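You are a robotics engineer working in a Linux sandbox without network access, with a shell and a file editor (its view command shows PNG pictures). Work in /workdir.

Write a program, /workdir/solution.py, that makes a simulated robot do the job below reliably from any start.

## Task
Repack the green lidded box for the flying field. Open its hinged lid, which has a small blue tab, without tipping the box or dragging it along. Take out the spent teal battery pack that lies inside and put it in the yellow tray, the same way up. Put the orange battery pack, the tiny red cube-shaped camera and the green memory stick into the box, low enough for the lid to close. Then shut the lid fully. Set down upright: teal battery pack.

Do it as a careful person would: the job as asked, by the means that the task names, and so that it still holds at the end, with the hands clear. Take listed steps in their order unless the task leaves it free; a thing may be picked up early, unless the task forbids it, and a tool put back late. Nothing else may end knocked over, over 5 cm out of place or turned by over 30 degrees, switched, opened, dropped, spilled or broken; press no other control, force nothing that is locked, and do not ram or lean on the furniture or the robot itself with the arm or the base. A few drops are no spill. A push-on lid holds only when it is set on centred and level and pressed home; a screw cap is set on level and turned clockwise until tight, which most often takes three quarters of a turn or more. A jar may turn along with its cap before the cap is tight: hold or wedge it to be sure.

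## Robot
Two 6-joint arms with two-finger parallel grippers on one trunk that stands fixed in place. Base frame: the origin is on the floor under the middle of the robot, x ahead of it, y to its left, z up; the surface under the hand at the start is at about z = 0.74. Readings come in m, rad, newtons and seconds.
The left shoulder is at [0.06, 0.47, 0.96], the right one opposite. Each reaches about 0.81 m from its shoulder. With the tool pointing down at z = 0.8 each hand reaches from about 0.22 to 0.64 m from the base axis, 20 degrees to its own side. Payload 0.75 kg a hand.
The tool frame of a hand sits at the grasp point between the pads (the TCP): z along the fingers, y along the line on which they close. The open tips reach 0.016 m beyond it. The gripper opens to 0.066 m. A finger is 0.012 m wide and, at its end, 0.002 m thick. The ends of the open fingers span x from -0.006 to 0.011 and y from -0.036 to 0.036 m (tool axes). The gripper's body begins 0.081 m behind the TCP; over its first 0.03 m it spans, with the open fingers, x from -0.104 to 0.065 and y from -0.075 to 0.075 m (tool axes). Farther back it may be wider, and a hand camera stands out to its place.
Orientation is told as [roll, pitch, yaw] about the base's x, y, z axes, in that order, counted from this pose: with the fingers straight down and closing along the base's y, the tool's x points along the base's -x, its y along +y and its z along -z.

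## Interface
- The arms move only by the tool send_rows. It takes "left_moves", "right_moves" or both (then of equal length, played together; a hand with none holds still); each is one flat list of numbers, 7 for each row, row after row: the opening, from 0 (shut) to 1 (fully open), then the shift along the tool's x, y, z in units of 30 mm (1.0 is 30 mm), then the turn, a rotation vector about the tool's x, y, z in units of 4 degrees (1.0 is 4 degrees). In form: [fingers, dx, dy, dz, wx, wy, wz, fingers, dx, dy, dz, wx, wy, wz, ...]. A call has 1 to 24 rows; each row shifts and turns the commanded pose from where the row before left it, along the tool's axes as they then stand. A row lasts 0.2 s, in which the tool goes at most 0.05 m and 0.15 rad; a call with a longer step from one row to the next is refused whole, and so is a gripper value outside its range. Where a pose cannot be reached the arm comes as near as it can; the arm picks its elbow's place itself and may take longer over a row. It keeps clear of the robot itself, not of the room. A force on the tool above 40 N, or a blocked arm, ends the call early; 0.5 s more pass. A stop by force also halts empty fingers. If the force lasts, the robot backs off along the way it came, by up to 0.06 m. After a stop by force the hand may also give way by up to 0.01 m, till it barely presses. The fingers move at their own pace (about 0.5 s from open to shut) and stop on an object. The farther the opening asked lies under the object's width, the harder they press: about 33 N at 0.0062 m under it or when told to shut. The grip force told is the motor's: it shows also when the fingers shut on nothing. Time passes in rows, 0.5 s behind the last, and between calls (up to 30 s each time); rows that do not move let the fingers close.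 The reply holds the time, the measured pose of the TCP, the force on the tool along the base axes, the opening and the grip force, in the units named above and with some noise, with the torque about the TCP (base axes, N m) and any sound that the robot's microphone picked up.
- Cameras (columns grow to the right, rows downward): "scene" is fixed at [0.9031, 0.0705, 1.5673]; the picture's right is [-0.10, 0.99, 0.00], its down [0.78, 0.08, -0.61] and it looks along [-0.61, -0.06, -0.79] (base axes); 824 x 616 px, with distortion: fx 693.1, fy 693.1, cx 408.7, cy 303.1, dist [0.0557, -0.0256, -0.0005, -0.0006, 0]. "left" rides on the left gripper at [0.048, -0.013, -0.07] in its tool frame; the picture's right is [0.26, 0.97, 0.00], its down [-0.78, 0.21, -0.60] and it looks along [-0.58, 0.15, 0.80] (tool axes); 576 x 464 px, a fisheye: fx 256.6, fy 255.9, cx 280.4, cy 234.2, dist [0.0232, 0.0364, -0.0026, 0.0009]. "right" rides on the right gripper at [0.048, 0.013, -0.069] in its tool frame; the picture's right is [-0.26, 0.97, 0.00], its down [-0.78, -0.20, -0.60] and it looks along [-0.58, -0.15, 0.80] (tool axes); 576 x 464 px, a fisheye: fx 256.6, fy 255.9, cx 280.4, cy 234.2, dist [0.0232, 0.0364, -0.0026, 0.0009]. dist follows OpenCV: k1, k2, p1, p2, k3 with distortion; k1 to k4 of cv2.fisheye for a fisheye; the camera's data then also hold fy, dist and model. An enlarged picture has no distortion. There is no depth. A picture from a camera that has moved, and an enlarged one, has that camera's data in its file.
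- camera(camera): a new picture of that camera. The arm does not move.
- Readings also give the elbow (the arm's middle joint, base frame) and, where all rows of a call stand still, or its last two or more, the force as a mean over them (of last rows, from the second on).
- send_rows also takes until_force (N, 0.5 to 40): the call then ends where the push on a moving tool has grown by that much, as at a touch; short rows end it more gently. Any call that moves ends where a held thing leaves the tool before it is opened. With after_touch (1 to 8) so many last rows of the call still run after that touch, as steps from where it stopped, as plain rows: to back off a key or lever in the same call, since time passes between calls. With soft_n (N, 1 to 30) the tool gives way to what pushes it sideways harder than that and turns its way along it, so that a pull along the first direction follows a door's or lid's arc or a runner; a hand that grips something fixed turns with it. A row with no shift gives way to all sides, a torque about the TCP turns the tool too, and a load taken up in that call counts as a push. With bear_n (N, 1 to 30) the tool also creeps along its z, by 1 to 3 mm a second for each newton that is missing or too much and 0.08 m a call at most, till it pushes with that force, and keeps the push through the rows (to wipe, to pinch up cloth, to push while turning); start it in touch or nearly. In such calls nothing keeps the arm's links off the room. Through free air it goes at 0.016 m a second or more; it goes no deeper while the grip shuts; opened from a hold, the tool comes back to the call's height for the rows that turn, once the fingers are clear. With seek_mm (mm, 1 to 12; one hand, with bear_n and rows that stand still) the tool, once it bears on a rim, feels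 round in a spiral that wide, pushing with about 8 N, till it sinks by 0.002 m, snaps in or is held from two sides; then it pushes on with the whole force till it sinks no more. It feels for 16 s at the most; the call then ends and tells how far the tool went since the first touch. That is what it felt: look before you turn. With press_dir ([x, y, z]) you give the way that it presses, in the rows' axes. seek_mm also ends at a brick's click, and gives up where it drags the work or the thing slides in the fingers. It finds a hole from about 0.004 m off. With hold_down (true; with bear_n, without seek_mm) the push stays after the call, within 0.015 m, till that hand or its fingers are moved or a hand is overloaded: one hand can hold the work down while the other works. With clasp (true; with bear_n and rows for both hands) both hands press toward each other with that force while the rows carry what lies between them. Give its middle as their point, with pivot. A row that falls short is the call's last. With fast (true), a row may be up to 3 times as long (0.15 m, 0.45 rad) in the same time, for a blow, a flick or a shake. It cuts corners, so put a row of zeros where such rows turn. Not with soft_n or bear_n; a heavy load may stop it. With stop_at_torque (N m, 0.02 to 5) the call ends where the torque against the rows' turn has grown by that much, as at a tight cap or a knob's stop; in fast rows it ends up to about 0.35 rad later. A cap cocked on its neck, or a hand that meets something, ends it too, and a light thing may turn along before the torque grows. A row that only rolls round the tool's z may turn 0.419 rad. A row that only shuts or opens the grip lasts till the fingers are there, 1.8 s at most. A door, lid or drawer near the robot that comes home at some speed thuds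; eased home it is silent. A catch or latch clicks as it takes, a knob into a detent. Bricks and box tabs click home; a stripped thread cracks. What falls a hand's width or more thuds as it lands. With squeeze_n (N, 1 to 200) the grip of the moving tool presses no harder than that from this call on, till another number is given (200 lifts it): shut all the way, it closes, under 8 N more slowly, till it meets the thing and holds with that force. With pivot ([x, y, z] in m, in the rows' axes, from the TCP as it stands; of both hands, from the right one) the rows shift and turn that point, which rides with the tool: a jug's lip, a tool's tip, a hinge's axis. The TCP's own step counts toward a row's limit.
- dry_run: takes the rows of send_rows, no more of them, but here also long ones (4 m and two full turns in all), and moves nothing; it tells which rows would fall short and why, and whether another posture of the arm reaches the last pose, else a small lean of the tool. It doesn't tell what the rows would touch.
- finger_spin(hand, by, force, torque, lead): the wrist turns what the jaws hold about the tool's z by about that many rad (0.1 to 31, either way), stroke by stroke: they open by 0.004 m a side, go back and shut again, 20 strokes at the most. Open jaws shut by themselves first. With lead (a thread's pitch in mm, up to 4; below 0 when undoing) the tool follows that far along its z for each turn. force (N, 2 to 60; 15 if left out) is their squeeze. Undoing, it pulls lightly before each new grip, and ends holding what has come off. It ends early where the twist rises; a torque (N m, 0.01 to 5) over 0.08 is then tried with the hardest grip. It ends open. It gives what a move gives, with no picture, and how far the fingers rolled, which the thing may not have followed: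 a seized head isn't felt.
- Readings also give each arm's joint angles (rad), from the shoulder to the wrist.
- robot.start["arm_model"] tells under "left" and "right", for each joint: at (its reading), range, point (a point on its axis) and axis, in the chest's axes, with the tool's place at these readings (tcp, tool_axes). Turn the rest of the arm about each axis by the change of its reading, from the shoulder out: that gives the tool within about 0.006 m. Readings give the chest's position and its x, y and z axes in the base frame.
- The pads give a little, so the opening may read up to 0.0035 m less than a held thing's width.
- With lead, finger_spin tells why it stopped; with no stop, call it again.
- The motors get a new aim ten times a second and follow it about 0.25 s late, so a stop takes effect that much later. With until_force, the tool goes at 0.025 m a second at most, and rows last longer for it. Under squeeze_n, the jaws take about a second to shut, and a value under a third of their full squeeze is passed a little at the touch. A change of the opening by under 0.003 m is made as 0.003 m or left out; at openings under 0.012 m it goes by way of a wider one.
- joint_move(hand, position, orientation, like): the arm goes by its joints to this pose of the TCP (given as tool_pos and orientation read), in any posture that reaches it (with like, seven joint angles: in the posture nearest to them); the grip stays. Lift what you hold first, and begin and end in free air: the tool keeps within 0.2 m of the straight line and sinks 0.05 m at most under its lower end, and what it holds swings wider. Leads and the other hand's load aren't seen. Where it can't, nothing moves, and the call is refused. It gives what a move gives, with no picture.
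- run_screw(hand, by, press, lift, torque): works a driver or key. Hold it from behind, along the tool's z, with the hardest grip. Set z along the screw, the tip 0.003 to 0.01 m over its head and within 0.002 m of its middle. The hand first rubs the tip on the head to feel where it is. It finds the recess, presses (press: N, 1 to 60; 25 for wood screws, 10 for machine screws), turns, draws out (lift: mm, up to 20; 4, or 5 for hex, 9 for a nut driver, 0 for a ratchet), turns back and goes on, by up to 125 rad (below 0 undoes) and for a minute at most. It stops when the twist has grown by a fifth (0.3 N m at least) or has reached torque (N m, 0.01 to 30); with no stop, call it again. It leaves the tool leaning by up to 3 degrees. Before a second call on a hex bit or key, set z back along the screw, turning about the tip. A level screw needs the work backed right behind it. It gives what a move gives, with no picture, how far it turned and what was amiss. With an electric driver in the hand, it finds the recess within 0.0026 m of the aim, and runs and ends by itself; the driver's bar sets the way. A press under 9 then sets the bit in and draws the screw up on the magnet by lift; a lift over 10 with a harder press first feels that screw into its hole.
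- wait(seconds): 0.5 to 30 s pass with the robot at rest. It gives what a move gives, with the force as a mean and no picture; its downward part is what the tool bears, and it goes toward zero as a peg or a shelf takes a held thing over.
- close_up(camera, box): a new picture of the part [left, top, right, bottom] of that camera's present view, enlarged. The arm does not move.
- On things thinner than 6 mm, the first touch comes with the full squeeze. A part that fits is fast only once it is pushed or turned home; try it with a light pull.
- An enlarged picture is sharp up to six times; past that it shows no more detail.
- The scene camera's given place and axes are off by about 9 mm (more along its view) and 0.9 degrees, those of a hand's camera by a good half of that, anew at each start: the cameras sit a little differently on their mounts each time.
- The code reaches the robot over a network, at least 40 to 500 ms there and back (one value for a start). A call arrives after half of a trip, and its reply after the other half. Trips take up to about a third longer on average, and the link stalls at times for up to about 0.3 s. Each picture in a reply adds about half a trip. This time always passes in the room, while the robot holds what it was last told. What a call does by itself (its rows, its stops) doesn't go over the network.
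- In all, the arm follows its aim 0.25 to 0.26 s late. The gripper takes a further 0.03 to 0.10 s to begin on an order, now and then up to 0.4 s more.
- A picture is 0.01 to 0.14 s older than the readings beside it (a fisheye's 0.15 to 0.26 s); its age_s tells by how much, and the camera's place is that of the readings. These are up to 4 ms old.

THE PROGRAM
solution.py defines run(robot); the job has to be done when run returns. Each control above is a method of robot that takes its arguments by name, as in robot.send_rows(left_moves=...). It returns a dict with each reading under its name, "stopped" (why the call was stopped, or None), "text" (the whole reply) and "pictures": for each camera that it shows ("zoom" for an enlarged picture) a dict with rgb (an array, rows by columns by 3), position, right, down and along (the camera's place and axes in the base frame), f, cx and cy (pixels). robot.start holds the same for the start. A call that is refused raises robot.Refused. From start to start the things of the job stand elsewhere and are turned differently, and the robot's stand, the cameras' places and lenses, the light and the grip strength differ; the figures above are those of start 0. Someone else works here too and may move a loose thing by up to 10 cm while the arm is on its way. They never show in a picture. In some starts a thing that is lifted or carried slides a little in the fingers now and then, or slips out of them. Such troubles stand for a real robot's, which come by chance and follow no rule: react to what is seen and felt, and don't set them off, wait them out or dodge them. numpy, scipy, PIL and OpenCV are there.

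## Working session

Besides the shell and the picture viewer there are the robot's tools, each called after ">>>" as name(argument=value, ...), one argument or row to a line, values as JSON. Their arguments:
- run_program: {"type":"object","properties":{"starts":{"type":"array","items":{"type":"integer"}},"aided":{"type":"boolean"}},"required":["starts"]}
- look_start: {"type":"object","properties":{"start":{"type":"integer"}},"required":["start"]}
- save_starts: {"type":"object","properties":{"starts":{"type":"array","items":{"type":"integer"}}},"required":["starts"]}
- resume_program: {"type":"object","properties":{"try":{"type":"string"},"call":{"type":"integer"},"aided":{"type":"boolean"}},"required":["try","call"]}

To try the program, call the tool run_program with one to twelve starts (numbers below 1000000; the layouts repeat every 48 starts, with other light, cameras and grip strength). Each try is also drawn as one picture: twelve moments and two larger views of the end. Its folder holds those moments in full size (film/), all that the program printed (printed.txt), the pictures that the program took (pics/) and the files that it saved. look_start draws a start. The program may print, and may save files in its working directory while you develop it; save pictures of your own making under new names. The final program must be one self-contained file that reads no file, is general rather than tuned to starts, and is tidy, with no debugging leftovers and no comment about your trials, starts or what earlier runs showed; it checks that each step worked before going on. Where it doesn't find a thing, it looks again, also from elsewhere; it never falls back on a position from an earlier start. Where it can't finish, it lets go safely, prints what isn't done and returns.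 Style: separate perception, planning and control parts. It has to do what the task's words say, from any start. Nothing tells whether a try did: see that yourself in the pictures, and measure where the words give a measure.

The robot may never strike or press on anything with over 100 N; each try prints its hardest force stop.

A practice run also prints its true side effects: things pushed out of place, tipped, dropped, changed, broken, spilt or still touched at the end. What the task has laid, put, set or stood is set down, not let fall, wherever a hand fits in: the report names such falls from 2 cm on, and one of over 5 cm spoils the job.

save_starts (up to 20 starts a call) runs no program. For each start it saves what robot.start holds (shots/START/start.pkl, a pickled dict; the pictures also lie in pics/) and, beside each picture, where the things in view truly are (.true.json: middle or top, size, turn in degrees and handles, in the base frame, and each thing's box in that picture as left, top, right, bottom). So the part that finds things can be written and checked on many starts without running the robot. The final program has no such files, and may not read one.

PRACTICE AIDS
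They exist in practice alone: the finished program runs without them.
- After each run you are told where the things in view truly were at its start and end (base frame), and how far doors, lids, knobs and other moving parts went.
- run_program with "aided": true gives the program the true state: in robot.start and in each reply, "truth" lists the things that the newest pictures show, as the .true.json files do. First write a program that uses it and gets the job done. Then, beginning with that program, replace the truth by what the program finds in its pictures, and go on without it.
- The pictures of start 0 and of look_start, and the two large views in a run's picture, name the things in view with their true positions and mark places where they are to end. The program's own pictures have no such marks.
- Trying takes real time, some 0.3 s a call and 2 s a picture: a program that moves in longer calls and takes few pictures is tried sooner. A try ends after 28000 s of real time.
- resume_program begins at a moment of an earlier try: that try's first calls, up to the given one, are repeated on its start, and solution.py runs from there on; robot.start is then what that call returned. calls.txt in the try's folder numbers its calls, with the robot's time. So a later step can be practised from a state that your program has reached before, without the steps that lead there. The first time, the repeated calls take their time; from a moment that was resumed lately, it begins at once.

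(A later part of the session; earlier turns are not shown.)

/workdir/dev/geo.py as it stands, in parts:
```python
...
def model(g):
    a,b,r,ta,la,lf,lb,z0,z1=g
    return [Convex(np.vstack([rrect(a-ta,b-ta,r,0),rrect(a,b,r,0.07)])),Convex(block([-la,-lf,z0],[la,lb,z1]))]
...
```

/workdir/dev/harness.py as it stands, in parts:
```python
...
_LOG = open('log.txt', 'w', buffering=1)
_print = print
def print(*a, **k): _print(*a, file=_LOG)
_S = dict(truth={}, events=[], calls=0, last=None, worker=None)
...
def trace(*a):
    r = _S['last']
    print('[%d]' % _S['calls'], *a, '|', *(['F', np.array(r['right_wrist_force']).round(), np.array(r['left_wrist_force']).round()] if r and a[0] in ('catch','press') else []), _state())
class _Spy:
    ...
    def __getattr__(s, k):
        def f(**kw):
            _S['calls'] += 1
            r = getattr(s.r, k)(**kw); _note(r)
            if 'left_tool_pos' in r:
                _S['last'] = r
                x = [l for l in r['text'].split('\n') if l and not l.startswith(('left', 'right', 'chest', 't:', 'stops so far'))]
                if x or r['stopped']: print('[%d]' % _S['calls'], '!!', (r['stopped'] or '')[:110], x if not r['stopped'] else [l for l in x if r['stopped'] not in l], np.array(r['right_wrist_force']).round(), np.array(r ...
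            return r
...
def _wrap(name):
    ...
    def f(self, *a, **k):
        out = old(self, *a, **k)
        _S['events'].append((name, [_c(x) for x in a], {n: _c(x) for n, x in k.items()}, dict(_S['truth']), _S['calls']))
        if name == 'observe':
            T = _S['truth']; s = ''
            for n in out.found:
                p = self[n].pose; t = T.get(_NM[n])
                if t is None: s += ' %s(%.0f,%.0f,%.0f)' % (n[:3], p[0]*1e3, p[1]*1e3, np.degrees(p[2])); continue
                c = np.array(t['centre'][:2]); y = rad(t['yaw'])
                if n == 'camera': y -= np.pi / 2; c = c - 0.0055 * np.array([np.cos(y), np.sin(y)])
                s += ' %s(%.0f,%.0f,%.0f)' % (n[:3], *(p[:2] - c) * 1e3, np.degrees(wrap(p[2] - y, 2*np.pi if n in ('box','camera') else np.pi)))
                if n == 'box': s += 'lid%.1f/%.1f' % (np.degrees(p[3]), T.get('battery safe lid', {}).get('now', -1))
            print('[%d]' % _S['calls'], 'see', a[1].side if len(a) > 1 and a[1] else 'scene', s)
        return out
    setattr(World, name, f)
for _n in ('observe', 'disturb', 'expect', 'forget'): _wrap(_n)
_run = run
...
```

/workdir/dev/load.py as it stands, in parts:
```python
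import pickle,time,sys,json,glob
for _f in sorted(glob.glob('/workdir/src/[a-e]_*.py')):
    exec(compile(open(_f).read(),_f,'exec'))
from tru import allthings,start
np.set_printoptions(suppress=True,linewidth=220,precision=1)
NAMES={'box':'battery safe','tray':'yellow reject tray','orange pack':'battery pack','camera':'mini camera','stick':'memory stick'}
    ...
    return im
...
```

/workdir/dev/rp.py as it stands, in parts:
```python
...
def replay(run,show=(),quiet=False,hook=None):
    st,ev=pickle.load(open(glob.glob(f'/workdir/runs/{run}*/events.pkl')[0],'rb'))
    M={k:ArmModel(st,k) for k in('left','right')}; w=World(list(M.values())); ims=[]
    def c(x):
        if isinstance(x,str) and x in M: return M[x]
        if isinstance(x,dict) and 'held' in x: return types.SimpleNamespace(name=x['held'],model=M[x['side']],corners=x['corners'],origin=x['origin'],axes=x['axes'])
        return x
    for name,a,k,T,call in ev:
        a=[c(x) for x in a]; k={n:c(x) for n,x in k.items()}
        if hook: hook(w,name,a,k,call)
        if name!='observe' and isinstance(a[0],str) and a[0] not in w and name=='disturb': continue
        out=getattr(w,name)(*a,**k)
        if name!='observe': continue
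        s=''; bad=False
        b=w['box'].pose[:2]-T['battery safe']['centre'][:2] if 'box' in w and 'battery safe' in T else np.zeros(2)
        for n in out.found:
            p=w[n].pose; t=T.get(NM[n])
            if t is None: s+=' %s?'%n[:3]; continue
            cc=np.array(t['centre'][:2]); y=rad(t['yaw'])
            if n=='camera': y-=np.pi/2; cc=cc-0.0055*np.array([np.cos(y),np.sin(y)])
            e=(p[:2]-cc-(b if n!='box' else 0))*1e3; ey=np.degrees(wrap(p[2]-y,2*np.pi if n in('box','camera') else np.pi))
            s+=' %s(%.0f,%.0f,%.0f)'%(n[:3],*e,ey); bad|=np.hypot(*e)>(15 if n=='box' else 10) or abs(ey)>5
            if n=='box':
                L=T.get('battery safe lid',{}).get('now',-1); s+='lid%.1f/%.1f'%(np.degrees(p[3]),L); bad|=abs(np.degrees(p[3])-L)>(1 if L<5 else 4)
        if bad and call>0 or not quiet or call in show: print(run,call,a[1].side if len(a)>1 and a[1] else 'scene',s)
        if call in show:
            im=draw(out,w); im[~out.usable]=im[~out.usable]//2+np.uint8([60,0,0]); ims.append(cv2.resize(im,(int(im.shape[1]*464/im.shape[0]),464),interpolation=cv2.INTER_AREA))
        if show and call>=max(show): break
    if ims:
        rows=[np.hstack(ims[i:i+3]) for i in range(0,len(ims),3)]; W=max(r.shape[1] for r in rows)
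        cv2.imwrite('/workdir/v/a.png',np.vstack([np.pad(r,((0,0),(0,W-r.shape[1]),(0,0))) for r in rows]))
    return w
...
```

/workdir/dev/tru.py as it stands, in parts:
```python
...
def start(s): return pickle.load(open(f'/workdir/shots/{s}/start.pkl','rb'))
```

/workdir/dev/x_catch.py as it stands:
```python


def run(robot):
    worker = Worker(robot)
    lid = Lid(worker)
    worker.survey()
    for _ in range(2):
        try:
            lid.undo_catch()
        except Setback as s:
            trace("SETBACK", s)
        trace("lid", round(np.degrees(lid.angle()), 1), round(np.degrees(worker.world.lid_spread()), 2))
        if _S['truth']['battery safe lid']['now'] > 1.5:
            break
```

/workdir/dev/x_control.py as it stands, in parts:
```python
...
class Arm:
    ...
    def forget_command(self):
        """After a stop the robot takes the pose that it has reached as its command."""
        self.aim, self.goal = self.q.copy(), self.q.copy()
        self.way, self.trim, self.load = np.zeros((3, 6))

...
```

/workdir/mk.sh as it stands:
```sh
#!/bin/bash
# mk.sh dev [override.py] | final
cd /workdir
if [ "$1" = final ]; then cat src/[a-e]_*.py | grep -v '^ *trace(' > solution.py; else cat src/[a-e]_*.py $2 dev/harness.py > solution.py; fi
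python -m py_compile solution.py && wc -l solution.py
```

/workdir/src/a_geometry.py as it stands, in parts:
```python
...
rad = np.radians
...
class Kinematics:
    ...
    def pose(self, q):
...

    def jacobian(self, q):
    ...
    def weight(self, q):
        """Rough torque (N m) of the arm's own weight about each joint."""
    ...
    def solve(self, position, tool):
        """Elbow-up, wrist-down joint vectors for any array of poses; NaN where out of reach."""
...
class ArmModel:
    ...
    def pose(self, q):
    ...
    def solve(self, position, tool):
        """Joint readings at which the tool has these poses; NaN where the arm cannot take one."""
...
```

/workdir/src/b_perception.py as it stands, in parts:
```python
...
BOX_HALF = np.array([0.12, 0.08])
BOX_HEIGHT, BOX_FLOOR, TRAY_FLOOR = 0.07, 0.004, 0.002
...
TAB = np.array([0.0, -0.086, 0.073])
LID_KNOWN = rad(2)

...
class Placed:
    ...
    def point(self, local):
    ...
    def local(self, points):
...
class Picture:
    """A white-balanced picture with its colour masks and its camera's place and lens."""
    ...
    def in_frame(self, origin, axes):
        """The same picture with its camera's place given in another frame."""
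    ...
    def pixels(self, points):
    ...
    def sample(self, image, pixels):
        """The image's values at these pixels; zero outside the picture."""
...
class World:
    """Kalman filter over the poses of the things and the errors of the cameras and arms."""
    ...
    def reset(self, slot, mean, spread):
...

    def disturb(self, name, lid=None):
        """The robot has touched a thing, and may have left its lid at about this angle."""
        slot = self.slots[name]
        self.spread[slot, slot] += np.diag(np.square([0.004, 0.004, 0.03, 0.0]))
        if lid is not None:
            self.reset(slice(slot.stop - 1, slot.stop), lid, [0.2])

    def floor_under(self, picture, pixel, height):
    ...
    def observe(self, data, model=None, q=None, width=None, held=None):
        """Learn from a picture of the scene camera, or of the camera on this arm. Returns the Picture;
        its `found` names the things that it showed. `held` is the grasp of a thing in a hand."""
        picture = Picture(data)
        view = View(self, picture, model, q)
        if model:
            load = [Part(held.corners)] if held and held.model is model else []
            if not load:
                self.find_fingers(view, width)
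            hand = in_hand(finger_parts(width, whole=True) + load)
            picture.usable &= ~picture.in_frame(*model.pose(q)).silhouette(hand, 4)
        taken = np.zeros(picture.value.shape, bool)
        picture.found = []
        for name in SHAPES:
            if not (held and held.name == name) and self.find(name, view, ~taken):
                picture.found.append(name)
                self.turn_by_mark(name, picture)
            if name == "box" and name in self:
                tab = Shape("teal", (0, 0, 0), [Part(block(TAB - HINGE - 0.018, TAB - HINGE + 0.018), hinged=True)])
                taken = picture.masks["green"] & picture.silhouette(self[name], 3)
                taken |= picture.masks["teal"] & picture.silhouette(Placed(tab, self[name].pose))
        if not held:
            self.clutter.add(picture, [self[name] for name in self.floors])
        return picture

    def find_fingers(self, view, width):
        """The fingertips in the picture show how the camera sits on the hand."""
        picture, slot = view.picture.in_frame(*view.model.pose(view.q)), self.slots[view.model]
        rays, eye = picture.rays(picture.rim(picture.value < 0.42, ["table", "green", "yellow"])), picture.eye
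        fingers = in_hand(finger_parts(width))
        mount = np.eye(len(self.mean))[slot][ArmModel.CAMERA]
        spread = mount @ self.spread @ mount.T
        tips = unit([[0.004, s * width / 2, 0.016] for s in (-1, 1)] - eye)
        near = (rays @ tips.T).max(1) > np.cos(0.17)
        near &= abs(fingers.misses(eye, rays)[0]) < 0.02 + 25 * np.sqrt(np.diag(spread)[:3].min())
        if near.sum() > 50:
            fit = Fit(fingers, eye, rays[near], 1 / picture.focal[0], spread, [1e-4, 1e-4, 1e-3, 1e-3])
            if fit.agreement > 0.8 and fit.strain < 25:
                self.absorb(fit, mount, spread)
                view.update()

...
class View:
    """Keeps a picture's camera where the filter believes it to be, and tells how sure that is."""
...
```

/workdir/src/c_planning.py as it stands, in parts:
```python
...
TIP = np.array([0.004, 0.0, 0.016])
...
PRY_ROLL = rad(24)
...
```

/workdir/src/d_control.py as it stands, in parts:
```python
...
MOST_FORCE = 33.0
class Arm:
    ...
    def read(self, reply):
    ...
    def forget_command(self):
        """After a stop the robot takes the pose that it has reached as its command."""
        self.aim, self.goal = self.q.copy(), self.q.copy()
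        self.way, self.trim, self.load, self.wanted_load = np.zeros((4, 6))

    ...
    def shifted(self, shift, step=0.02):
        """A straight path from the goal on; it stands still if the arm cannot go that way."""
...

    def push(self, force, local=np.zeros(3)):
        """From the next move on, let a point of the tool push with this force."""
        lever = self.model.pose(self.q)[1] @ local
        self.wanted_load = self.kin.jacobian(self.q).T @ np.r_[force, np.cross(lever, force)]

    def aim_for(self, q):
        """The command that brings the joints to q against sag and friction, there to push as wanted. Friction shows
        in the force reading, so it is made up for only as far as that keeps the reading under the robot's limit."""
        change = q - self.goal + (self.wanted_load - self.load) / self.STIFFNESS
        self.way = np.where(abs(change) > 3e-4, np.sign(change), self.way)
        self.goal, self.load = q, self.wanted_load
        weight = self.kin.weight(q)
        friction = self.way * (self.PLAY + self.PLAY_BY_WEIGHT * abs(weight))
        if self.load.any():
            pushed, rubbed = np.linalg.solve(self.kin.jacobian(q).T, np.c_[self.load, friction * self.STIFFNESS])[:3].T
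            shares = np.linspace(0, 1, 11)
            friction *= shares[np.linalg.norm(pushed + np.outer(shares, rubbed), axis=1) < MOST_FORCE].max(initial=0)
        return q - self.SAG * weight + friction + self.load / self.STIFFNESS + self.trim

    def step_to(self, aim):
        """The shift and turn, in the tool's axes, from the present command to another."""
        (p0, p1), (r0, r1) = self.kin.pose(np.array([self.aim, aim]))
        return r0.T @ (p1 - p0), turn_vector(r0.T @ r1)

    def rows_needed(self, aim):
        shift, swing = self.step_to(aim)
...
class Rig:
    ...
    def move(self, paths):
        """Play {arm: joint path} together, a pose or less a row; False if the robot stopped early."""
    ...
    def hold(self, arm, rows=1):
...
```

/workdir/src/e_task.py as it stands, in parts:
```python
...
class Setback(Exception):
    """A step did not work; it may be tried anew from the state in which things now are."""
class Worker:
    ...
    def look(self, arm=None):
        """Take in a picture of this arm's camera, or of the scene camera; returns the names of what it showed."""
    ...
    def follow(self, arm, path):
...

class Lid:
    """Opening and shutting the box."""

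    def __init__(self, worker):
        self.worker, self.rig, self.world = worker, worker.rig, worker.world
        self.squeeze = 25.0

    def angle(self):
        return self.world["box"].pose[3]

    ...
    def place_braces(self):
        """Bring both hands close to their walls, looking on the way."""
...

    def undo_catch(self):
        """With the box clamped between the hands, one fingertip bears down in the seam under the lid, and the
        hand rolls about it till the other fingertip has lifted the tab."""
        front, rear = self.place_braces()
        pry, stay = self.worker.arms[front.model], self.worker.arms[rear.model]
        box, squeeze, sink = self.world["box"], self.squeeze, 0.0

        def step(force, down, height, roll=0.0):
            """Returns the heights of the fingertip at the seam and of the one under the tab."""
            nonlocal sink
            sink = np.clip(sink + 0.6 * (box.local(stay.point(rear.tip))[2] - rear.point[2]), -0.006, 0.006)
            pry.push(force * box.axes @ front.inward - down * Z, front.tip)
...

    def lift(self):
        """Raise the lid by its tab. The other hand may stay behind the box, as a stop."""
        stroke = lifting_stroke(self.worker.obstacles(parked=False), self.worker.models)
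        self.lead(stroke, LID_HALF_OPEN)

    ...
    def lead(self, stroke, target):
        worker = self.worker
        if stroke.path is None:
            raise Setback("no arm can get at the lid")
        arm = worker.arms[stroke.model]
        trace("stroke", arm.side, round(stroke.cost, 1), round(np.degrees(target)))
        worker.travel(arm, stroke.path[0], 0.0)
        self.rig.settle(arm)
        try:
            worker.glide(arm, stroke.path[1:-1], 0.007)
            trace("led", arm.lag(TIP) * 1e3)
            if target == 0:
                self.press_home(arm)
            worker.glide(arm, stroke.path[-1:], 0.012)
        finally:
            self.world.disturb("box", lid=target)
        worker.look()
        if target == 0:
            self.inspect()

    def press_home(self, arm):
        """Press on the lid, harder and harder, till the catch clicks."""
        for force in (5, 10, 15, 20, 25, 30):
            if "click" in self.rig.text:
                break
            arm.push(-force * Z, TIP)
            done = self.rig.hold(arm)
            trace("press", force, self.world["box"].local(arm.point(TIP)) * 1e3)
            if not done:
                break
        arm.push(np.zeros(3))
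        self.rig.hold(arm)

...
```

```bash
cd /workdir; cat > dev/cs.py <<'EOF'
# compact catch logs: cs.py RUN [starts]
import sys,glob,re
for f in sorted(glob.glob(f'/workdir/runs/{sys.argv[1]}_start*/log.txt'),key=lambda f:int(re.search(r'start(\d+)',f)[1])):
    s=re.search(r'start(\d+)',f)[1]
    if len(sys.argv)>2 and s not in sys.argv[2:]: continue
    out=[]
    for l in open(f):
        if ' catch ' in l and 'SETBACK' not in l and l[0]=='[':
            n=[float(x) for x in re.findall(r'-?\d+\.?\d*',l)]
            f_,d,h,r=n[1:5]; B=n[5:8]; A=n[8:11]; R=n[11:14]; lid=n[-1]; t=n[-2]
            if f_==0 and r==0 and h==62: out.append('\n  ')
            out.append(('%.1f'%B[2] if d==0 and r==0 else 'r%.0f:%.1f/%.0f'%(r,B[2],A[2]))+('L%.1f'%lid if lid>.25 else '')+('T%.0f'%t if t else ''))
        elif 'SETBACK' in l or '] lid' in l or 'stopped in' in l: out.append('<'+l.split('|')[0].strip()[:60]+'>')
        elif 'see' in l and 'lid' in l and out: out.append(re.search(r'lid\S+',l)[0])
    print(s,' '.join(out),l.strip()[:30])
EOF
python dev/cs.py 031
```

```text
1 
   62.3 63.5 64.2 65.1 66.4 67.3 67.3 r0:67.2/53 r0:67.1/53 r2:67.3/54 r3:67.2/55 r4:67.1/57 r6:67.0/57 r8:67.1/58 r9:67.0/59L0.5 r10:66.9/61L1.0 r12:66.8/62L3.4 r14:66.7/64L2.6 r15:66.7/65L2.7 r16:66.7/66L3.0 r16:66.7/66L3.2 r16:67.0/66L3.3 lid3.1/2.6 lid3.0/2.6 <[62] lid 3.0 0.3> calls 62 real 149 sim 93.4 box
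2 
   61.2 61.9 62.4 62.1 63.4 64.9 67.1 70.0 70.0 r0:69.7/56 r0:69.3/56 r2:69.7/57 r3:69.6/58 r4:69.6/59 r6:69.5/60 r8:69.6/61 r9:69.5/62 r10:69.6/63L0.5 r12:69.4/64L1.1 r14:69.3/66L3.3 r15:69.4/68L2.8 r16:69.3/69L2.8 r16:69.5/69L2.8 r16:69.7/69L2.8 lid3.0/2.6 lid2.8/2.6 <[63] lid 2.8 0.26> calls 63 real 141 sim 85.8 box
3 
   61.3 60.3 61.0 65.0 67.1 68.3 68.3 r0:68.3/54 r0:68.1/54 r2:68.2/56 r3:68.0/57 r4:68.2/58 r6:68.1/59 r8:68.3/60 r9:68.2/60 r10:68.3/61L0.4 r12:68.2/63L0.9 r14:68.3/66L3.3 r15:68.3/67L2.7 r16:68.5/68L2.9 r16:68.6/68L3.0 r16:68.8/68L2.9 lid1.3/2.6 lid2.5/2.6 <[65] lid 2.5 0.31> calls 65 real 132 sim 88.1 box
4 
   62.2 62.5 63.0 65.8 67.1 67.2 r0:67.3/54 r0:67.1/53 r2:67.1/54 r3:67.1/56 r4:67.0/56 r6:67.0/58 r8:66.9/58 r9:66.9/59 r10:66.9/60 r12:66.7/61L0.7 r14:66.8/63L3.4 r15:66.7/65L2.9 r16:66.7/66L2.7 r16:66.6/66L2.8 r16:67.2/67L3.0 lid4.0/2.6 lid3.2/2.6 <[60] lid 3.2 0.25> calls 60 real 138 sim 88.3 box
5 
   60.6 62.0 63.0 63.8 65.2 66.7 67.9 68.0 r0:67.8/54 r0:67.7/54 r2:67.6/55 r3:67.8/56 r4:67.7/57 r6:67.8/59 r8:67.8/59 r9:67.9/60 r10:67.9/61L0.3 r12:67.8/63L0.8 r14:68.1/65L3.3 r15:68.2/66L2.8 r16:68.0/67L2.7 r16:68.1/68L2.9 r16:68.0/68L2.8 lid3.1/2.6 lid2.7/2.6 <[63] lid 2.7 0.27> calls 63 real 140 sim 93.5 box
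6 
   61.2 62.9 63.0 63.5 66.3 66.8 69.4 71.1 71.2 r0:71.0/58 r0:70.8/57 r2:71.0/58 r3:70.8/59 r4:70.8/60 r6:70.8/61 r8:70.7/62 r9:70.7/63L0.3 r10:70.6/64L0.8 r12:70.4/66L3.3 r14:70.2/67L2.8 r15:70.2/68L2.6 r16:70.2/70L3.0 r16:70.3/70L3.1 r16:70.7/70L3.2 lid4.3/2.6 lid3.1/2.6 <[64] lid 3.1 0.26> calls 64 real 140 sim 85.2 box
7 
   59.9 60.0 60.1 63.3 65.0 66.5 67.9 68.0 r0:67.7/54 r0:67.6/54 r2:67.6/55 r3:67.5/56 r4:67.2/57 r6:67.1/58 r8:67.0/58L0.3 r9:66.9/60L0.7 r10:66.8/61L1.1 r12:66.4/62L3.2 r14:66.5/64L2.6 r15:66.7/65L2.9 r16:66.3/66L3.2 r16:66.8/67L3.4 r16:67.0/67L3.4 lid4.5/2.6 lid4.5/2.6 <[68] lid 4.5 0.29> calls 68 real 152 sim 87.9 box
8 
   61.7 62.2 63.0 64.2 65.8 65.8 66.8 67.9T1 71.1T2 73.9T3 r0:73.1/60T3 r0:69.9/56T1 r2:66.1/53 r2:66.0/53 r2:70.1/57 lid-0.1/-0.0 lid0.0/-0.0 <[57] lid 0.0 0.25> lid-0.0/-0.0 lid0.0/-0.0 lid0.0/-0.0 
   60.2 61.5 62.6 64.4 65.0 66.6 66.7 68.1 70.9T1 72.2T2 75.6T3 r0:71.2/57T2 r0:68.6/55T1 r0:68.6/54T1 69.9 lid-0.4/-0.0 lid-0.4/-0.0 <[93] lid -0.4 0.26> calls 93 real 189 sim 129.7 bo
17 
   63.6 64.2 64.9 64.5 64.7 65.3 66.6 69.0L0.9 69.1L0.9 r0:70.6/56L4.5 r0:72.0/58L2.9 r2:71.9/58L2.9 r3:71.9/59L2.9 r4:72.0/61L2.9 r6:72.0/62L2.9 r8:72.1/63L2.9 r9:72.2/65L2.9 r10:72.3/66L3.1 r12:72.3/67L3.7 r14:72.5/69L4.2 r15:72.4/70L4.7 r16:72.7/72L5.3 r16:72.6/72L5.4 r16:70.9/70L4.7 lid4.0/2.6 lid3.7/2.6 <[70] lid 3.7 0.28> calls 70 real 149 sim 92.9 box
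24 
   61.7 63.1 65.0 65.9 66.5 68.4 71.5 71.6 r0:71.2/57 r0:70.9/57 r2:70.9/58 r3:71.0/59 r4:70.9/60 r6:70.8/61 r8:70.8/62 r9:70.7/63 r10:70.7/64L0.6 r12:70.7/65L1.1 r14:70.7/67L3.2 r15:70.8/69L2.8 r16:70.8/70L2.8 r16:71.0/70L3.0 r16:71.1/71L3.1 lid0.7/2.6 lid1.5/2.6 <[64] lid 1.5 0.22> calls 64 real 131 sim 81.2 box
25 
   60.3 64.3T1 66.3 67.0 67.3 r0:53.3/41 r0:50.0/38 r0:52.8/41 53.4 lid0.3/-0.0 lid0.2/-0.0 <[57] lid 0.2 0.24> lid0.2/-0.0 lid0.3/-0.0 lid0.3/-0.0 
   61.8 65.5 65.8 65.1 65.2 65.3 65.3 65.5 67.7T1 69.0T1 70.9T2 72.9T3 r0:72.3/58T2 r0:65.2/51 r0:67.9/53T1 71.5 lid0.2/-0.0 lid0.2/-0.0 <[105] lid 0.2 0.21> calls 105 real 221 sim 157.7 b
37 
   62.8 63.0 63.9 64.4 65.0 65.6 65.9 <[51] !! stopped in row 1 (left hand): the force on the tool > 66.3 <[52] SETBACK an arm was stopped at the catch> <[52] lid 1.3 11.46> lid0.6/-0.0 lid0.3/-0.0 lid0.2/-0.0 
   63.6 67.2 68.3 68.2 r0:68.4/55 r0:68.3/54 r2:68.2/55 r3:68.1/56 r4:68.3/58 r6:68.1/59 r8:68.0/60 r9:68.0/60 r10:68.0/61 r12:68.0/62L0.4 r14:68.0/64L1.0 r15:67.8/66L3.2 r16:68.0/67L2.6 r16:68.3/68L2.8 r16:68.8/68L3.0 lid3.6/2.6 lid3.1/2.6 <[101] lid 3.1 0.21> calls 101 real 209 sim 139.5 b
```

```bash
cd /workdir && for s in 1 2 3 4 5 6 7 8 17 24 25 37; do echo -n "$s: "; grep -E "catch (0|16) 0 62" runs/031_start$s/log.txt | head -2 | cut -d'[' -f3 | cut -d']' -f1 | tr '\n' '|'; grep -E "catch 20 3" runs/031_start$s/log.txt | head -1 | cut -d'[' -f3 | cut -d']' -f1; done; grep -E "catch|see|!!" runs/031_start25/log.txt | sed -n 8,24p | cut -c1-190;  grep -E "catch|!!" runs/031_start37/log.txt | sed -n 1,10p | cut -c1-190
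```

```text
1: -52.7 -80.5  62.3|-51.2 -80.2  64.2|-53.6 -80.9  67.2
2: -51.3 -82.2  61.2|-51.1 -82.   62.4|-54.5 -82.1  69.7
3: -51.1 -80.9  61.3|-51.4 -80.8  61. |-53.1 -82.   68.3
4: -51.2 -81.2  62.2|-48.4 -80.8  63. |-51.2 -81.7  67.3
5: -50.6 -80.7  60.6|-50.2 -81.   63. |-53.5 -81.5  67.8
6: -50.  -82.   61.2|-49.1 -81.5  63. |-51.5 -81.8  71. 
7: -51.  -82.2  59.9|-49.1 -82.1  60.1|-49.6 -82.4  67.7
8: -51.8 -80.5  61.7|-51.4 -79.9  63. |-52.5 -80.3  73.1
17: -53.1 -80.3  63.6|-50.  -79.9  64.9|-51.3 -80.5  70.6
24: -51.2 -80.4  61.7|-49.1 -80.3  65. |-51.2 -80.1  71.2
25: -44.6 -81.1  60.3|-39.6 -81.2  66.3|-46.  -82.3  53.3
37: -50.4 -83.1  62.8|-48.4 -83.5  63.9|-50.1 -82.9  68.4
[21] see right  box(3,-5,-0)lid0.0/-0.0 tra(3,-7,-0) ora(4,-7,-1) sti(-3,-7,-0) cam(4,-4,-1)
[27] see right  box(3,-6,-0)lid0.0/-0.0 ora(5,-7,-2) sti(-3,-7,-1) cam(4,-4,-0)
[32] see left  box(3,-7,-0)lid0.0/-0.0 sti(-4,-7,-0)
[38] see left  sti(-5,-6,-1)
[43] catch 0 0 62.0 0.0 [-44.6 -81.1  60.3] [ -6.3 -83.1  48.6] [-40.7  81.4  59.6] -1.5 | F [-24.  -8.   5.] [-22.  16.   4.] box [0. 0. 0.] y0 t0 lid -0.0
[44] catch 8 0 62.0 0.0 [-40.7 -81.6  64.3] [ -2.4 -83.6  53. ] [-35.6  79.5  67.5] -1.8 | F [ -8. -12.  -5.] [-9. 15. -5.] box [-1.  0.  1.] y1 t1 lid -0.0
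[45] catch 16 0 62.0 0.0 [-39.6 -81.2  66.3] [ -1.3 -83.2  55.1] [-36.9  79.6  65.7] 2.7 | F [-10. -21.  -6.] [ 8. 14.  2.] box [ 0. -1.  0.] y1 t0 lid 0.1
[46] catch 16 0 67.0 0.0 [-42.4 -81.6  67. ] [ -4.1 -83.2  55.5] [-36.9  79.   65.7] 6.0 | F [-12. -19.  -3.] [-21.  30.   5.] box [ 0. -2.  1.] y1 t0 lid 0.1
[47] catch 16 0 69.0 0.0 [-42.  -82.2  67.3] [ -3.8 -83.9  55.7] [-37.   78.9  65.8] 6.0 | F [-12.  -4.   0.] [ 6. -3.  0.] box [ 0. -2.  0.] y1 t0 lid 0.0
[48] catch 20 3 67.3 0.0 [-46.  -82.3  53.3] [ -8.  -84.1  41. ] [-37.   78.9  65.5] 6.0 | F [-6. -6.  4.] [ 22. -10.  -8.] box [ 0. -2.  0.] y1 t0 lid -0.0
[49] catch 25 6 67.3 0.0 [-46.5 -82.7  50. ] [ -8.5 -84.6  37.7] [-37.2  78.6  65.5] 6.0 | F [10. -6.  2.] [ 31. -10.  -8.] box [ 0. -2.  0.] y1 t0 lid -0.0
[50] catch 12 3 67.3 0.0 [-41.9 -88.3  52.8] [ -3.8 -90.3  40.9] [-33.2  91.   58.4] 6.0 | F [-10.  -2.  -3.] [ 2. -3.  2.] box [ 0. -2.  0.] y1 t0 lid -0.0
[51] catch 0 0 67.3 0.0 [ -31.2 -113.1   53.4] [   6.9 -116.2   41.5] [-22.3 113.8  50.7] 5.1 | F [30.  8. -8.] [ 9. -4. -0.] box [ 0. -2.  0.] y1 t0 lid -0.0
[54] see right  box(2,-5,-1)lid0.3/-0.0 tra(3,-8,-0) ora(4,-8,0) sti(-5,-6,-1) cam(4,-4,-0)
[57] see right  box(3,-6,-1)lid0.2/-0.0 tra(3,-7,-0) ora(3,-6,5) sti(-5,-7,-1) cam(3,-4,1)
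[60] see right  box(3,-6,-1)lid0.2/-0.0 tra(3,-7,-0) ora(3,-6,7) sti(-5,-7,-2) cam(3,-4,2)
[66] see right  box(3,-7,-1)lid0.3/-0.0 tra(2,-10,-1) ora(5,-7,3) sti(-6,-7,-2) cam(3,-4,2)
[44] catch 0 0 62.0 0.0 [-50.4 -83.1  62.8] [ -4.5 -85.6  49. ] [-37.9  83.1  59.2] -0.0 | F [-24. -10.   6.] [-29.  19.   4.] box [0. 0. 0.] y0 t0 lid -0.0
[45] catch 8 0 62.0 0.0 [-48.6 -83.1  63. ] [ -2.6 -85.7  49.6] [-35.2  82.9  62.4] -0.5 | F [20. -6. -8.] [-8. 16. -6.] box [0. 0. 0.] y0 t0 lid -0.0
[46] catch 16 0 62.0 0.0 [-48.4 -83.5  63.9] [ -2.3 -85.9  50.6] [-33.7  82.7  62.5] 0.9 | F [ 31. -10. -10.] [19.  9.  1.] box [ 0. -1.  0.] y0 t0 lid -0.0
[47] catch 16 0 67.0 0.0 [-50.5 -83.4  64.4] [ -4.6 -85.7  50.7] [-34.1  82.4  61.3] 2.4 | F [ 27.  -9. -10.] [19.  9.  0.] box [ 0. -1.  0.] y0 t0 lid -0.0
[48] catch 16 0 69.0 0.0 [-51.5 -83.3  65. ] [ -5.7 -85.6  51. ] [-34.2  82.2  61. ] 3.1 | F [  9. -14.  -8.] [18.  9.  1.] box [ 0. -1.  0.] y0 t0 lid -0.0
[49] catch 16 0 71.0 0.0 [-51.9 -83.3  65.6] [ -6.1 -85.6  51.3] [-34.6  82.5  59.5] 3.7 | F [  7. -13.  -9.] [19.  8.  1.] box [ 0. -1.  0.] y0 t0 lid -0.0
[50] catch 16 0 73.0 0.0 [-52.1 -83.5  65.9] [ -6.4 -85.7  51.6] [-36.   82.4  60.6] 3.4 | F [ 17. -12. -10.] [13. 11. -7.] box [ 0. -1.  0.] y0 t0 lid -0.0
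[51] !! stopped in row 1 (left hand): the force on the tool passed its limit at 40 N (the readings are from after the  [] [-12.  -4.   0.] [13. -6. -0.] box [ 0. -2.  0.] y0 t0 lid -0.0
[51] catch 16 0 75.0 0.0 [-52.8 -83.8  66.3] [ -7.1 -86.   51.8] [-34.8  82.4  62.9] 3.8 | F [-12.  -4.   0.] [13. -6. -0.] box [ 0. -2.  0.] y0 t0 lid -0.0
[52] SETBACK an arm was stopped at the catch | box [ 0. -3.  0.] y1 t0 lid -0.0
```

```bash
cd /workdir/dev && export OMP_NUM_THREADS=1 && cat > gap.py <<'EOF'
import rp,sys
from rp import *
strips=[]
def hook(w,n,a,k,call): pass
oo=World.observe
S={}
def observe(self,data,model=None,*a,**k):
    pic=oo(self,data,model,*a,**k)
    box=self['box']; e=box.local(pic.eye)
    if model and model.side=='right' and e[1]<-0.1 and np.linalg.norm(e)<0.35 and S['call']>18:
        x,z=np.meshgrid(np.linspace(-0.1,0.1,100),np.arange(0.09,0.05,-0.0005))
        px=pic.pixels(box.point(np.c_[x.ravel(),0*x.ravel()-0.08,z.ravel()])).reshape(*x.shape,2)
        rgb=np.stack([pic.sample(pic.rgb[...,i],px) for i in (2,1,0)],-1); val=pic.sample(pic.value,px)
        wall=np.median(val[-16:],0); ok=(val>0).all(0)&(abs(x[0])>0.03)
        dark=(val<0.7*wall).sum(0)*0.5
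        im=np.clip(rgb*330,0,255).astype('uint8'); im=cv2.resize(im,(200,80))
        cv2.putText(im,'%s %.1f %d'%(S['s'],np.median(dark[ok]) if ok.any() else -1,ok.sum()),(2,12),0,0.45,(0,0,255),1)
        strips.append(im); S['o'].append('%.1f/%.1f'%(np.median(dark[ok]) if ok.any() else -1,S['T']))
    return pic
World.observe=observe
for s in sys.argv[2:]:
    S['s']=s; S['o']=[]
    ev=pickle.load(open(f'/workdir/runs/{sys.argv[1]}_start{s}/events.pkl','rb'))[1]; L={c:T['battery safe lid']['now'] for n,a,k,T,c in ev}
    def hook(w,n,a,k,call): S['call']=call; S['T']=L[call]
    import io,contextlib
    with contextlib.redirect_stdout(io.StringIO()): replay(f'{sys.argv[1]}_start{s}/',[],quiet=True,hook=hook)
    print(s,*S['o'])
strips+=[strips[0]*0]*(-len(strips)%8)
cv2.imwrite('/workdir/v/g%s.png'%sys.argv[2],np.vstack([np.hstack(strips[i:i+8]) for i in range(0,len(strips),8)]))
EOF
sed -i "s#glob.glob(f'/workdir/runs/{run}\*/events.pkl')\[0\]#glob.glob(f'/workdir/runs/{run}'+('' if run.endswith('/') else '*/')+'events.pkl')[0]#" rp.py
(timeout 570 python gap.py 031 1 2 3 4 5 6 & timeout 570 python gap.py 031 7 8 17 24 25 37; wait); python -c "
import cv2,numpy as np
cv2.imwrite('../v/a.png',np.vstack([cv2.imread('../v/g1.png'),cv2.imread('../v/g7.png')]))"
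```

```text
1 0.0/-0.0 0.0/-0.0 1.5/-0.0 8.0/2.6 8.0/2.6
2 0.0/-0.0 0.0/-0.0 7.5/2.6 8.0/2.6
3 0.0/-0.0 1.0/-0.0 7.5/2.6 8.5/2.6
4 0.0/-0.0 1.0/-0.0 7.5/2.6 8.0/2.6
5 0.0/-0.0 0.0/-0.0 7.5/2.6 7.5/2.6
6 0.0/-0.0 0.0/-0.0 7.0/2.6 7.0/2.6
7 0.0/-0.0 0.0/-0.0 6.5/2.6 7.0/2.6
8 0.0/-0.0 0.0/-0.0 0.0/-0.0 0.0/-0.0 0.0/-0.0 0.0/-0.0 0.0/-0.0 0.0/-0.0
17 0.0/-0.0 0.5/-0.0 7.5/2.6 7.5/2.6
24 0.0/-0.0 0.0/-0.0 7.5/2.6 8.0/2.6
25 0.0/-0.0 0.0/-0.0 1.5/-0.0 0.5/-0.0 1.0/-0.0 1.0/-0.0 0.5/-0.0 0.0/-0.0
37 0.0/-0.0 1.5/-0.0 0.0/-0.0 1.5/-0.0 7.5/2.6 8.0/2.6
```

View /workdir/v/a.png

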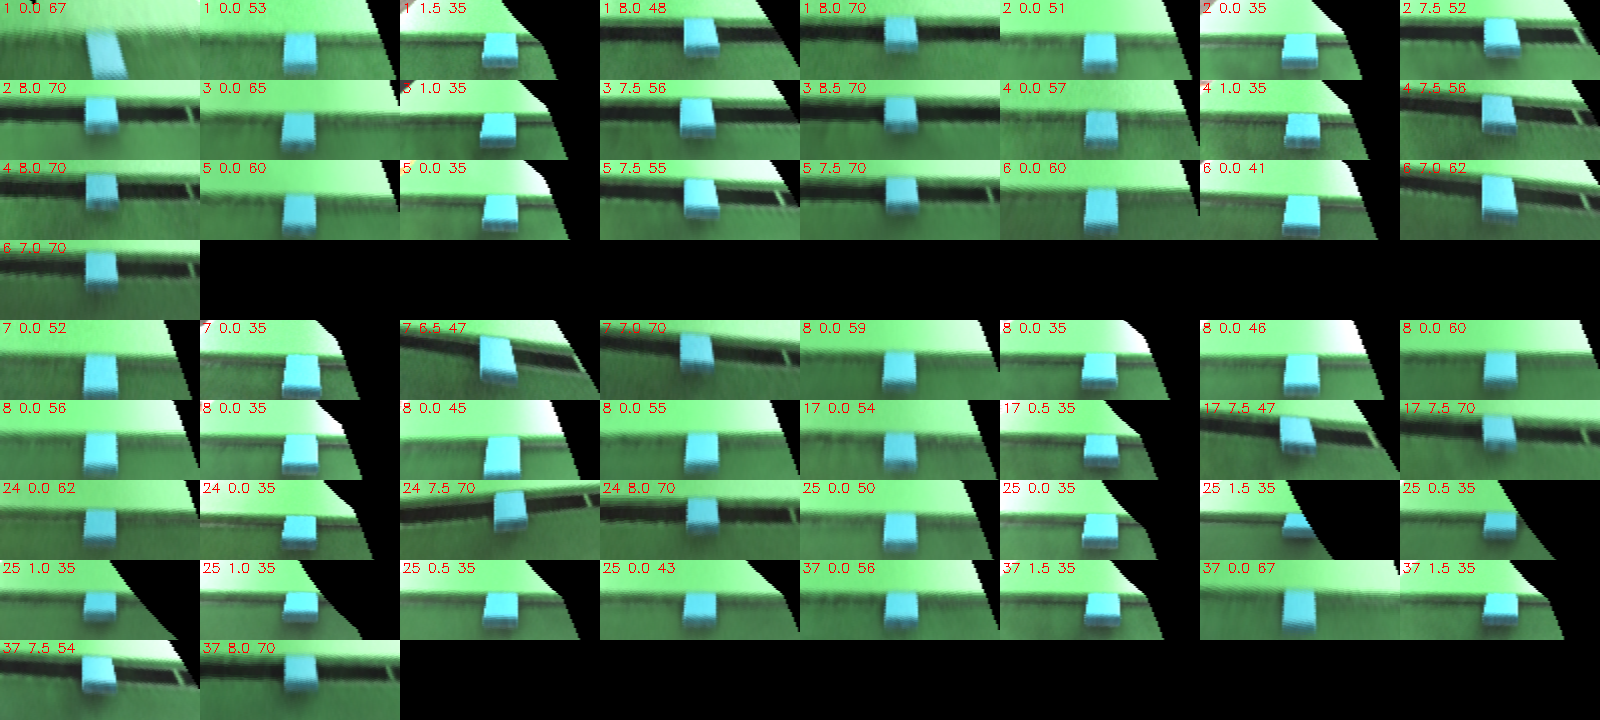

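```bash
cd /workdir && python - <<'EOF'
p='src/d_control.py'; s=open(p).read()
old=s[s.index("    def push(self, force"):s.index("    def step_to")]
new='''    def push(self, force, local=np.zeros(3)):
        """From the next move on, let a point of the tool push with this force."""
        lever = self.model.pose(self.q)[1] @ local
        self.load = self.kin.jacobian(self.q).T @ np.r_[force, np.cross(lever, force)]

    def relax(self, q=None):
        """Stop working against friction, and take q as the goal without meaning to go there."""
        self.way, self.goal = np.zeros(6), self.goal if q is None else q

    def aim_for(self, q):
        """The command that brings the joints to q against sag and friction, there to push as wanted.
        Friction shows in the force reading, so under load it is made up for only as far as the limit allows."""
        self.way = np.where(abs(q - self.goal) > 3e-4, np.sign(q - self.goal), self.way)
        self.goal, weight = q, self.kin.weight(q)
        friction = self.way * (self.PLAY + self.PLAY_BY_WEIGHT * abs(weight))
        extra = self.load / self.STIFFNESS + friction
        if self.load.any():
            options = [share * extra for share in (0.9, 0.8, 0.7)]
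            options = [extra - share * friction for share in np.linspace(0, 1, 11)] + [v - friction for v in options]
            torques = (np.array(options) + q - self.q) * self.STIFFNESS
            forces = np.linalg.norm(np.linalg.solve(self.kin.jacobian(q).T, torques.T)[:3], axis=0)
            extra = options[np.argmin(np.maximum(forces, MOST_FORCE))]
        return q - self.SAG * weight + extra + self.trim

'''
new=new.replace('''            options = [share * extra for share in (0.9, 0.8, 0.7)]
            options = [extra - share * friction for share in np.linspace(0, 1, 11)] + [v - friction for v in options]
''','''            options = [extra - share * friction for share in np.linspace(0, 1, 11)]
''')
s=s.replace(old,new)
s=s.replace("self.way, self.trim, self.load, self.wanted_load = np.zeros((4, 6))","self.way, self.trim, self.load = np.zeros((3, 6))")
open(p,'w').write(s)

p='src/b_perception.py'; s=open(p).read()
s=s.replace('''    def find_fingers(self, view, width):''','''    def judge_seam(self, picture):
        """From close in front, a lid that is off its catch shows a dark gap, and a shut one does not."""
        box = self["box"]
        eye = box.local(picture.eye)
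        if box.pose[3] > rad(7) or eye[1] > -0.14 or np.linalg.norm(eye) > 0.35:
            return
        x, z = np.meshgrid(np.r_[-0.1:-0.03:0.002, 0.03:0.1:0.002], np.arange(0.05, 0.09, 0.0005))
        wall = box.point(np.stack([x, np.full_like(x, -BOX_HALF[1]), z], -1))
        values = picture.sample(picture.value, picture.pixels(wall)).reshape(x.shape)
        values = values[:, np.all(values > 0, 0)]
        if values.shape[1] > 20:
            gap = 0.0005 * np.median((values < 0.7 * np.median(values[:16], 0)).sum(0))
            self.set_lid(LID_RESTING * (gap > 0.004), 0.002)
            picture.found.append("seam")

    def seam_height(self, data, model, q, tip):
        """With this point of the tool against the front wall: the height in the box at which the readings will put
        it at the seam. The tab in the picture shows that, whatever the load has bent. None if it is not seen."""
        box = self["box"]
        picture = View(self, Picture(data), model, q).picture.in_frame(box.origin, box.axes)
        position, tool = model.pose(q)
        rays = picture.rays(np.argwhere(picture.masks["teal"] & picture.usable)[:, ::-1])
        depth = box.local(position + tool @ tip)[1] + BOX_HALF[1] + TAB[1] - picture.eye[1]
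        points = picture.eye + rays * depth / rays[:, 1:2]
        points = points[np.linalg.norm(points - TAB, axis=1) < 0.025]
        return points[:, 2].mean() - TAB[2] + BOX_HEIGHT if len(points) > 100 else None

    def find_fingers(self, view, width):''')
s=s.replace('''            if name == "box" and name in self:
                tab =''','''            if name == "box" and name in picture.found:
                self.judge_seam(picture)
            if name == "box" and name in self:
                tab =''')
s=s.replace('''    def disturb(self, name, lid=None):
        """The robot has touched a thing, and may have left its lid at about this angle."""
        slot = self.slots[name]
        self.spread[slot, slot] += np.diag(np.square([0.004, 0.004, 0.03, 0.0]))
        if lid is not None:
            self.reset(slice(slot.stop - 1, slot.stop), lid, [0.2])
''','''    def disturb(self, lid):
        """The robot has touched the box, and should have left its lid at about this angle."""
        slot = self.slots["box"]
        self.spread[slot, slot] += np.diag(np.square([0.004, 0.004, 0.03, 0.0]))
        self.set_lid(lid, 0.2)

    def set_lid(self, angle, spread):
        end = self.slots["box"].stop
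        self.reset(slice(end - 1, end), angle, [spread])
''')
s=s.replace("LID_KNOWN = rad(2)","LID_RESTING, LID_KNOWN = rad(2.6), rad(2)")
open(p,'w').write(s)

p='src/e_task.py'; s=open(p).read()
old=s[s.index("    def undo_catch(self):"):s.index("    def lift(self):")]
new='''    def undo_catch(self):
        Catch(self.worker, *self.place_braces()).undo(self.squeeze)

'''
s=s.replace(old,new)
s=s.replace('''self.world.disturb("box", lid=target)''','''self.world.disturb(target)''')
s=s.replace('''            arm.push(-force * Z, TIP)
            done = self.rig.hold(arm)
''','''            arm.push(-force * Z, TIP)
            done = self.rig.move({arm: arm.shifted(-0.0007 * Z)})
''')
s=s.replace('''class Lid:
''','''class Catch:
    """Undoing the catch. With the box clamped between the hands, one fingertip of the front hand bears down in
    the seam under the lid, and the hand rolls about it till the other fingertip has lifted the tab."""

    def __init__(self, worker, front, rear):
        self.worker, self.rig, self.box = worker, worker.rig, worker.world["box"]
        self.front, self.rear = front, rear
        self.pry, self.stay = worker.arms[front.model], worker.arms[rear.model]

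    def heights(self):
        """Of the fingertip at the seam and of the one under the tab."""
        return [self.box.local(self.pry.point(self.front.tip * [1, side, 1]))[2] for side in (1, -1)]

    def joints(self, height, roll=0.0):
        return self.front.joints(self.box, 0.0, height - self.front.point[2], roll)

    def go(self, q):
        done = self.rig.move({self.pry: [q], self.stay: [self.rear.joints(self.box)]})
        trace("catch", self.box.local(self.pry.point(self.front.tip, q))[2].round(4) * 1e3, self.box.local(self.pry.point(self.front.tip)) * 1e3, round(self.heights()[1] * 1e3, 1), self.box.local(self.stay.point(self.rear.tip)) * 1e3)
        if not done:
            raise Setback("an arm was stopped at the catch")

    def clamp(self, force, down=0.0):
        self.pry.push(force * self.box.axes @ self.front.inward - down * Z, self.front.tip)
        self.stay.push(force * self.box.axes @ self.rear.inward, self.rear.tip)
        self.pry.relax()
        self.stay.relax()
        trace("clamp", force, down)
        self.go(self.pry.goal)

    def find_seam(self):
        """Slide the fingertip up the wall till it is held. Returns its height there."""
        expected = self.worker.world.seam_height(self.rig.picture(self.pry.side), self.pry.model, self.pry.q, self.front.tip)
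        trace("expected", expected and round(expected * 1e3, 1))
        seam = self.heights()[0]
        for height in seam + np.arange(0.003, 0.022, 0.0015):
            self.go(self.joints(height))
            before, seam = seam, self.heights()[0]
            if seam - before < 0.0003 and seam > 0.065 and height - seam > 0.003 or seam > BOX_HEIGHT + 0.003:
                break
        return seam

    def prise(self, seam):
        for roll in np.arange(rad(2), PRY_ROLL, rad(2)):
            self.go(self.joints(seam, roll))
            pivot, lifter = self.heights()
            if abs(pivot - seam) > 0.004 or lifter > pivot - 0.0015:
                break

    def undo(self, squeeze):
        try:
            self.go(self.joints(self.front.point[2]))
            for force in (8, 16):
                self.clamp(force)
            seam = self.find_seam()
            self.pry.relax(self.joints(seam))
            self.clamp(squeeze, 6)
            self.prise(seam)
            for share in (0.5, 0.0):
                self.clamp(share * squeeze, share * 6)
        finally:
            self.worker.world.disturb(LID_RESTING / 2)
            for arm in (self.pry, self.stay):
                arm.push(np.zeros(3))
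            self.rig.move({self.pry: self.pry.shifted(self.box.axes @ [0, -0.03, 0.006], 0.006),
                           self.stay: [self.rear.joints(self.box, 0.004)]})
        self.worker.follow(self.pry, self.pry.shifted(self.box.axes @ [0, -0.04, 0.04]))
        self.worker.look(self.pry)


class Lid:
''')
open(p,'w').write(s)

p='dev/harness.py'; s=open(p).read()
s=s.replace("            for n in out.found:\n                p =","            for n in out.found:\n                if n == 'seam': s += ' seam'; continue\n                p =")
s=s.replace("                _S['last'] = r\n","                _S['last'] = r; _print('[%d]' % _S['calls'], k, r['text'], file=_TXT)\n")
s=s.replace("_print = print\n","_TXT = open('texts.txt', 'w', buffering=1)\n_print = print\n")
s=s.replace("for _n in ('observe', 'disturb', 'expect', 'forget')","for _n in ('observe', 'seam_height', 'disturb', 'expect', 'forget')")
open(p,'w').write(s)
p='dev/rp.py'; s=open(p).read()
s=s.replace("        for n in out.found:\n","        for n in out.found:\n            if n=='seam': s+=' seam'; continue\n")
s=s.replace("        if name!='observe' and isinstance(a[0],str) and a[0] not in w and name=='disturb': continue\n","        if name=='disturb' and k: a,k=[k['lid']],{}\n")
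open(p,'w').write(s)
EOF
cat > dev/cs.py <<'EOF'
# compact catch logs: cs.py RUN [starts]
import sys,glob,re
for f in sorted(glob.glob(f'/workdir/runs/{sys.argv[1]}_start*/log.txt'),key=lambda f:int(re.search(r'start(\d+)',f)[1])):
    s=re.search(r'start(\d+)',f)[1]
    if len(sys.argv)>2 and s not in sys.argv[2:]: continue
    out=[]; roll=False; mx=0
    for l in open(f):
        if '] catch ' in l:
            n=[float(x) for x in re.findall(r'-?\d+\.?\d*',l)]
            h=n[1]; B=n[2:5]; A=n[5]; R=n[6:9]; lid=n[-1]; t=n[-2]
            mx=max(mx,sum(v*v for v in n[9:12])**.5,sum(v*v for v in n[12:15])**.5)
            out.append('%.1f'%B[2]+('/%.0f'%(B[2]-A) if roll else '')+('L%.1f'%lid if lid>.25 else '')+('T%.0f'%t if t else ''))
        elif '] clamp' in l:
            f_=float(l.split()[2]); roll=f_>17
            if f_>17: out.append('|%d'%f_)
            if f_==0: out.append('(max %.0f R%.0f)'%(mx,R[2])); mx=0
        elif '] expected' in l: out.append('E'+l.split()[2])
        elif 'SETBACK' in l or 'stopped in' in l or 'Error' in l: out.append('<'+l.split('|')[0].strip()[:60]+'>')
        elif '] lid' in l: out.append(l.split('|')[0].split(']')[1]+l.split('|')[1].strip()+'\n  ')
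    print(s,' '.join(out).strip())
EOF
./mk.sh dev dev/x_catch.py
```

```text
2005 solution.py
```

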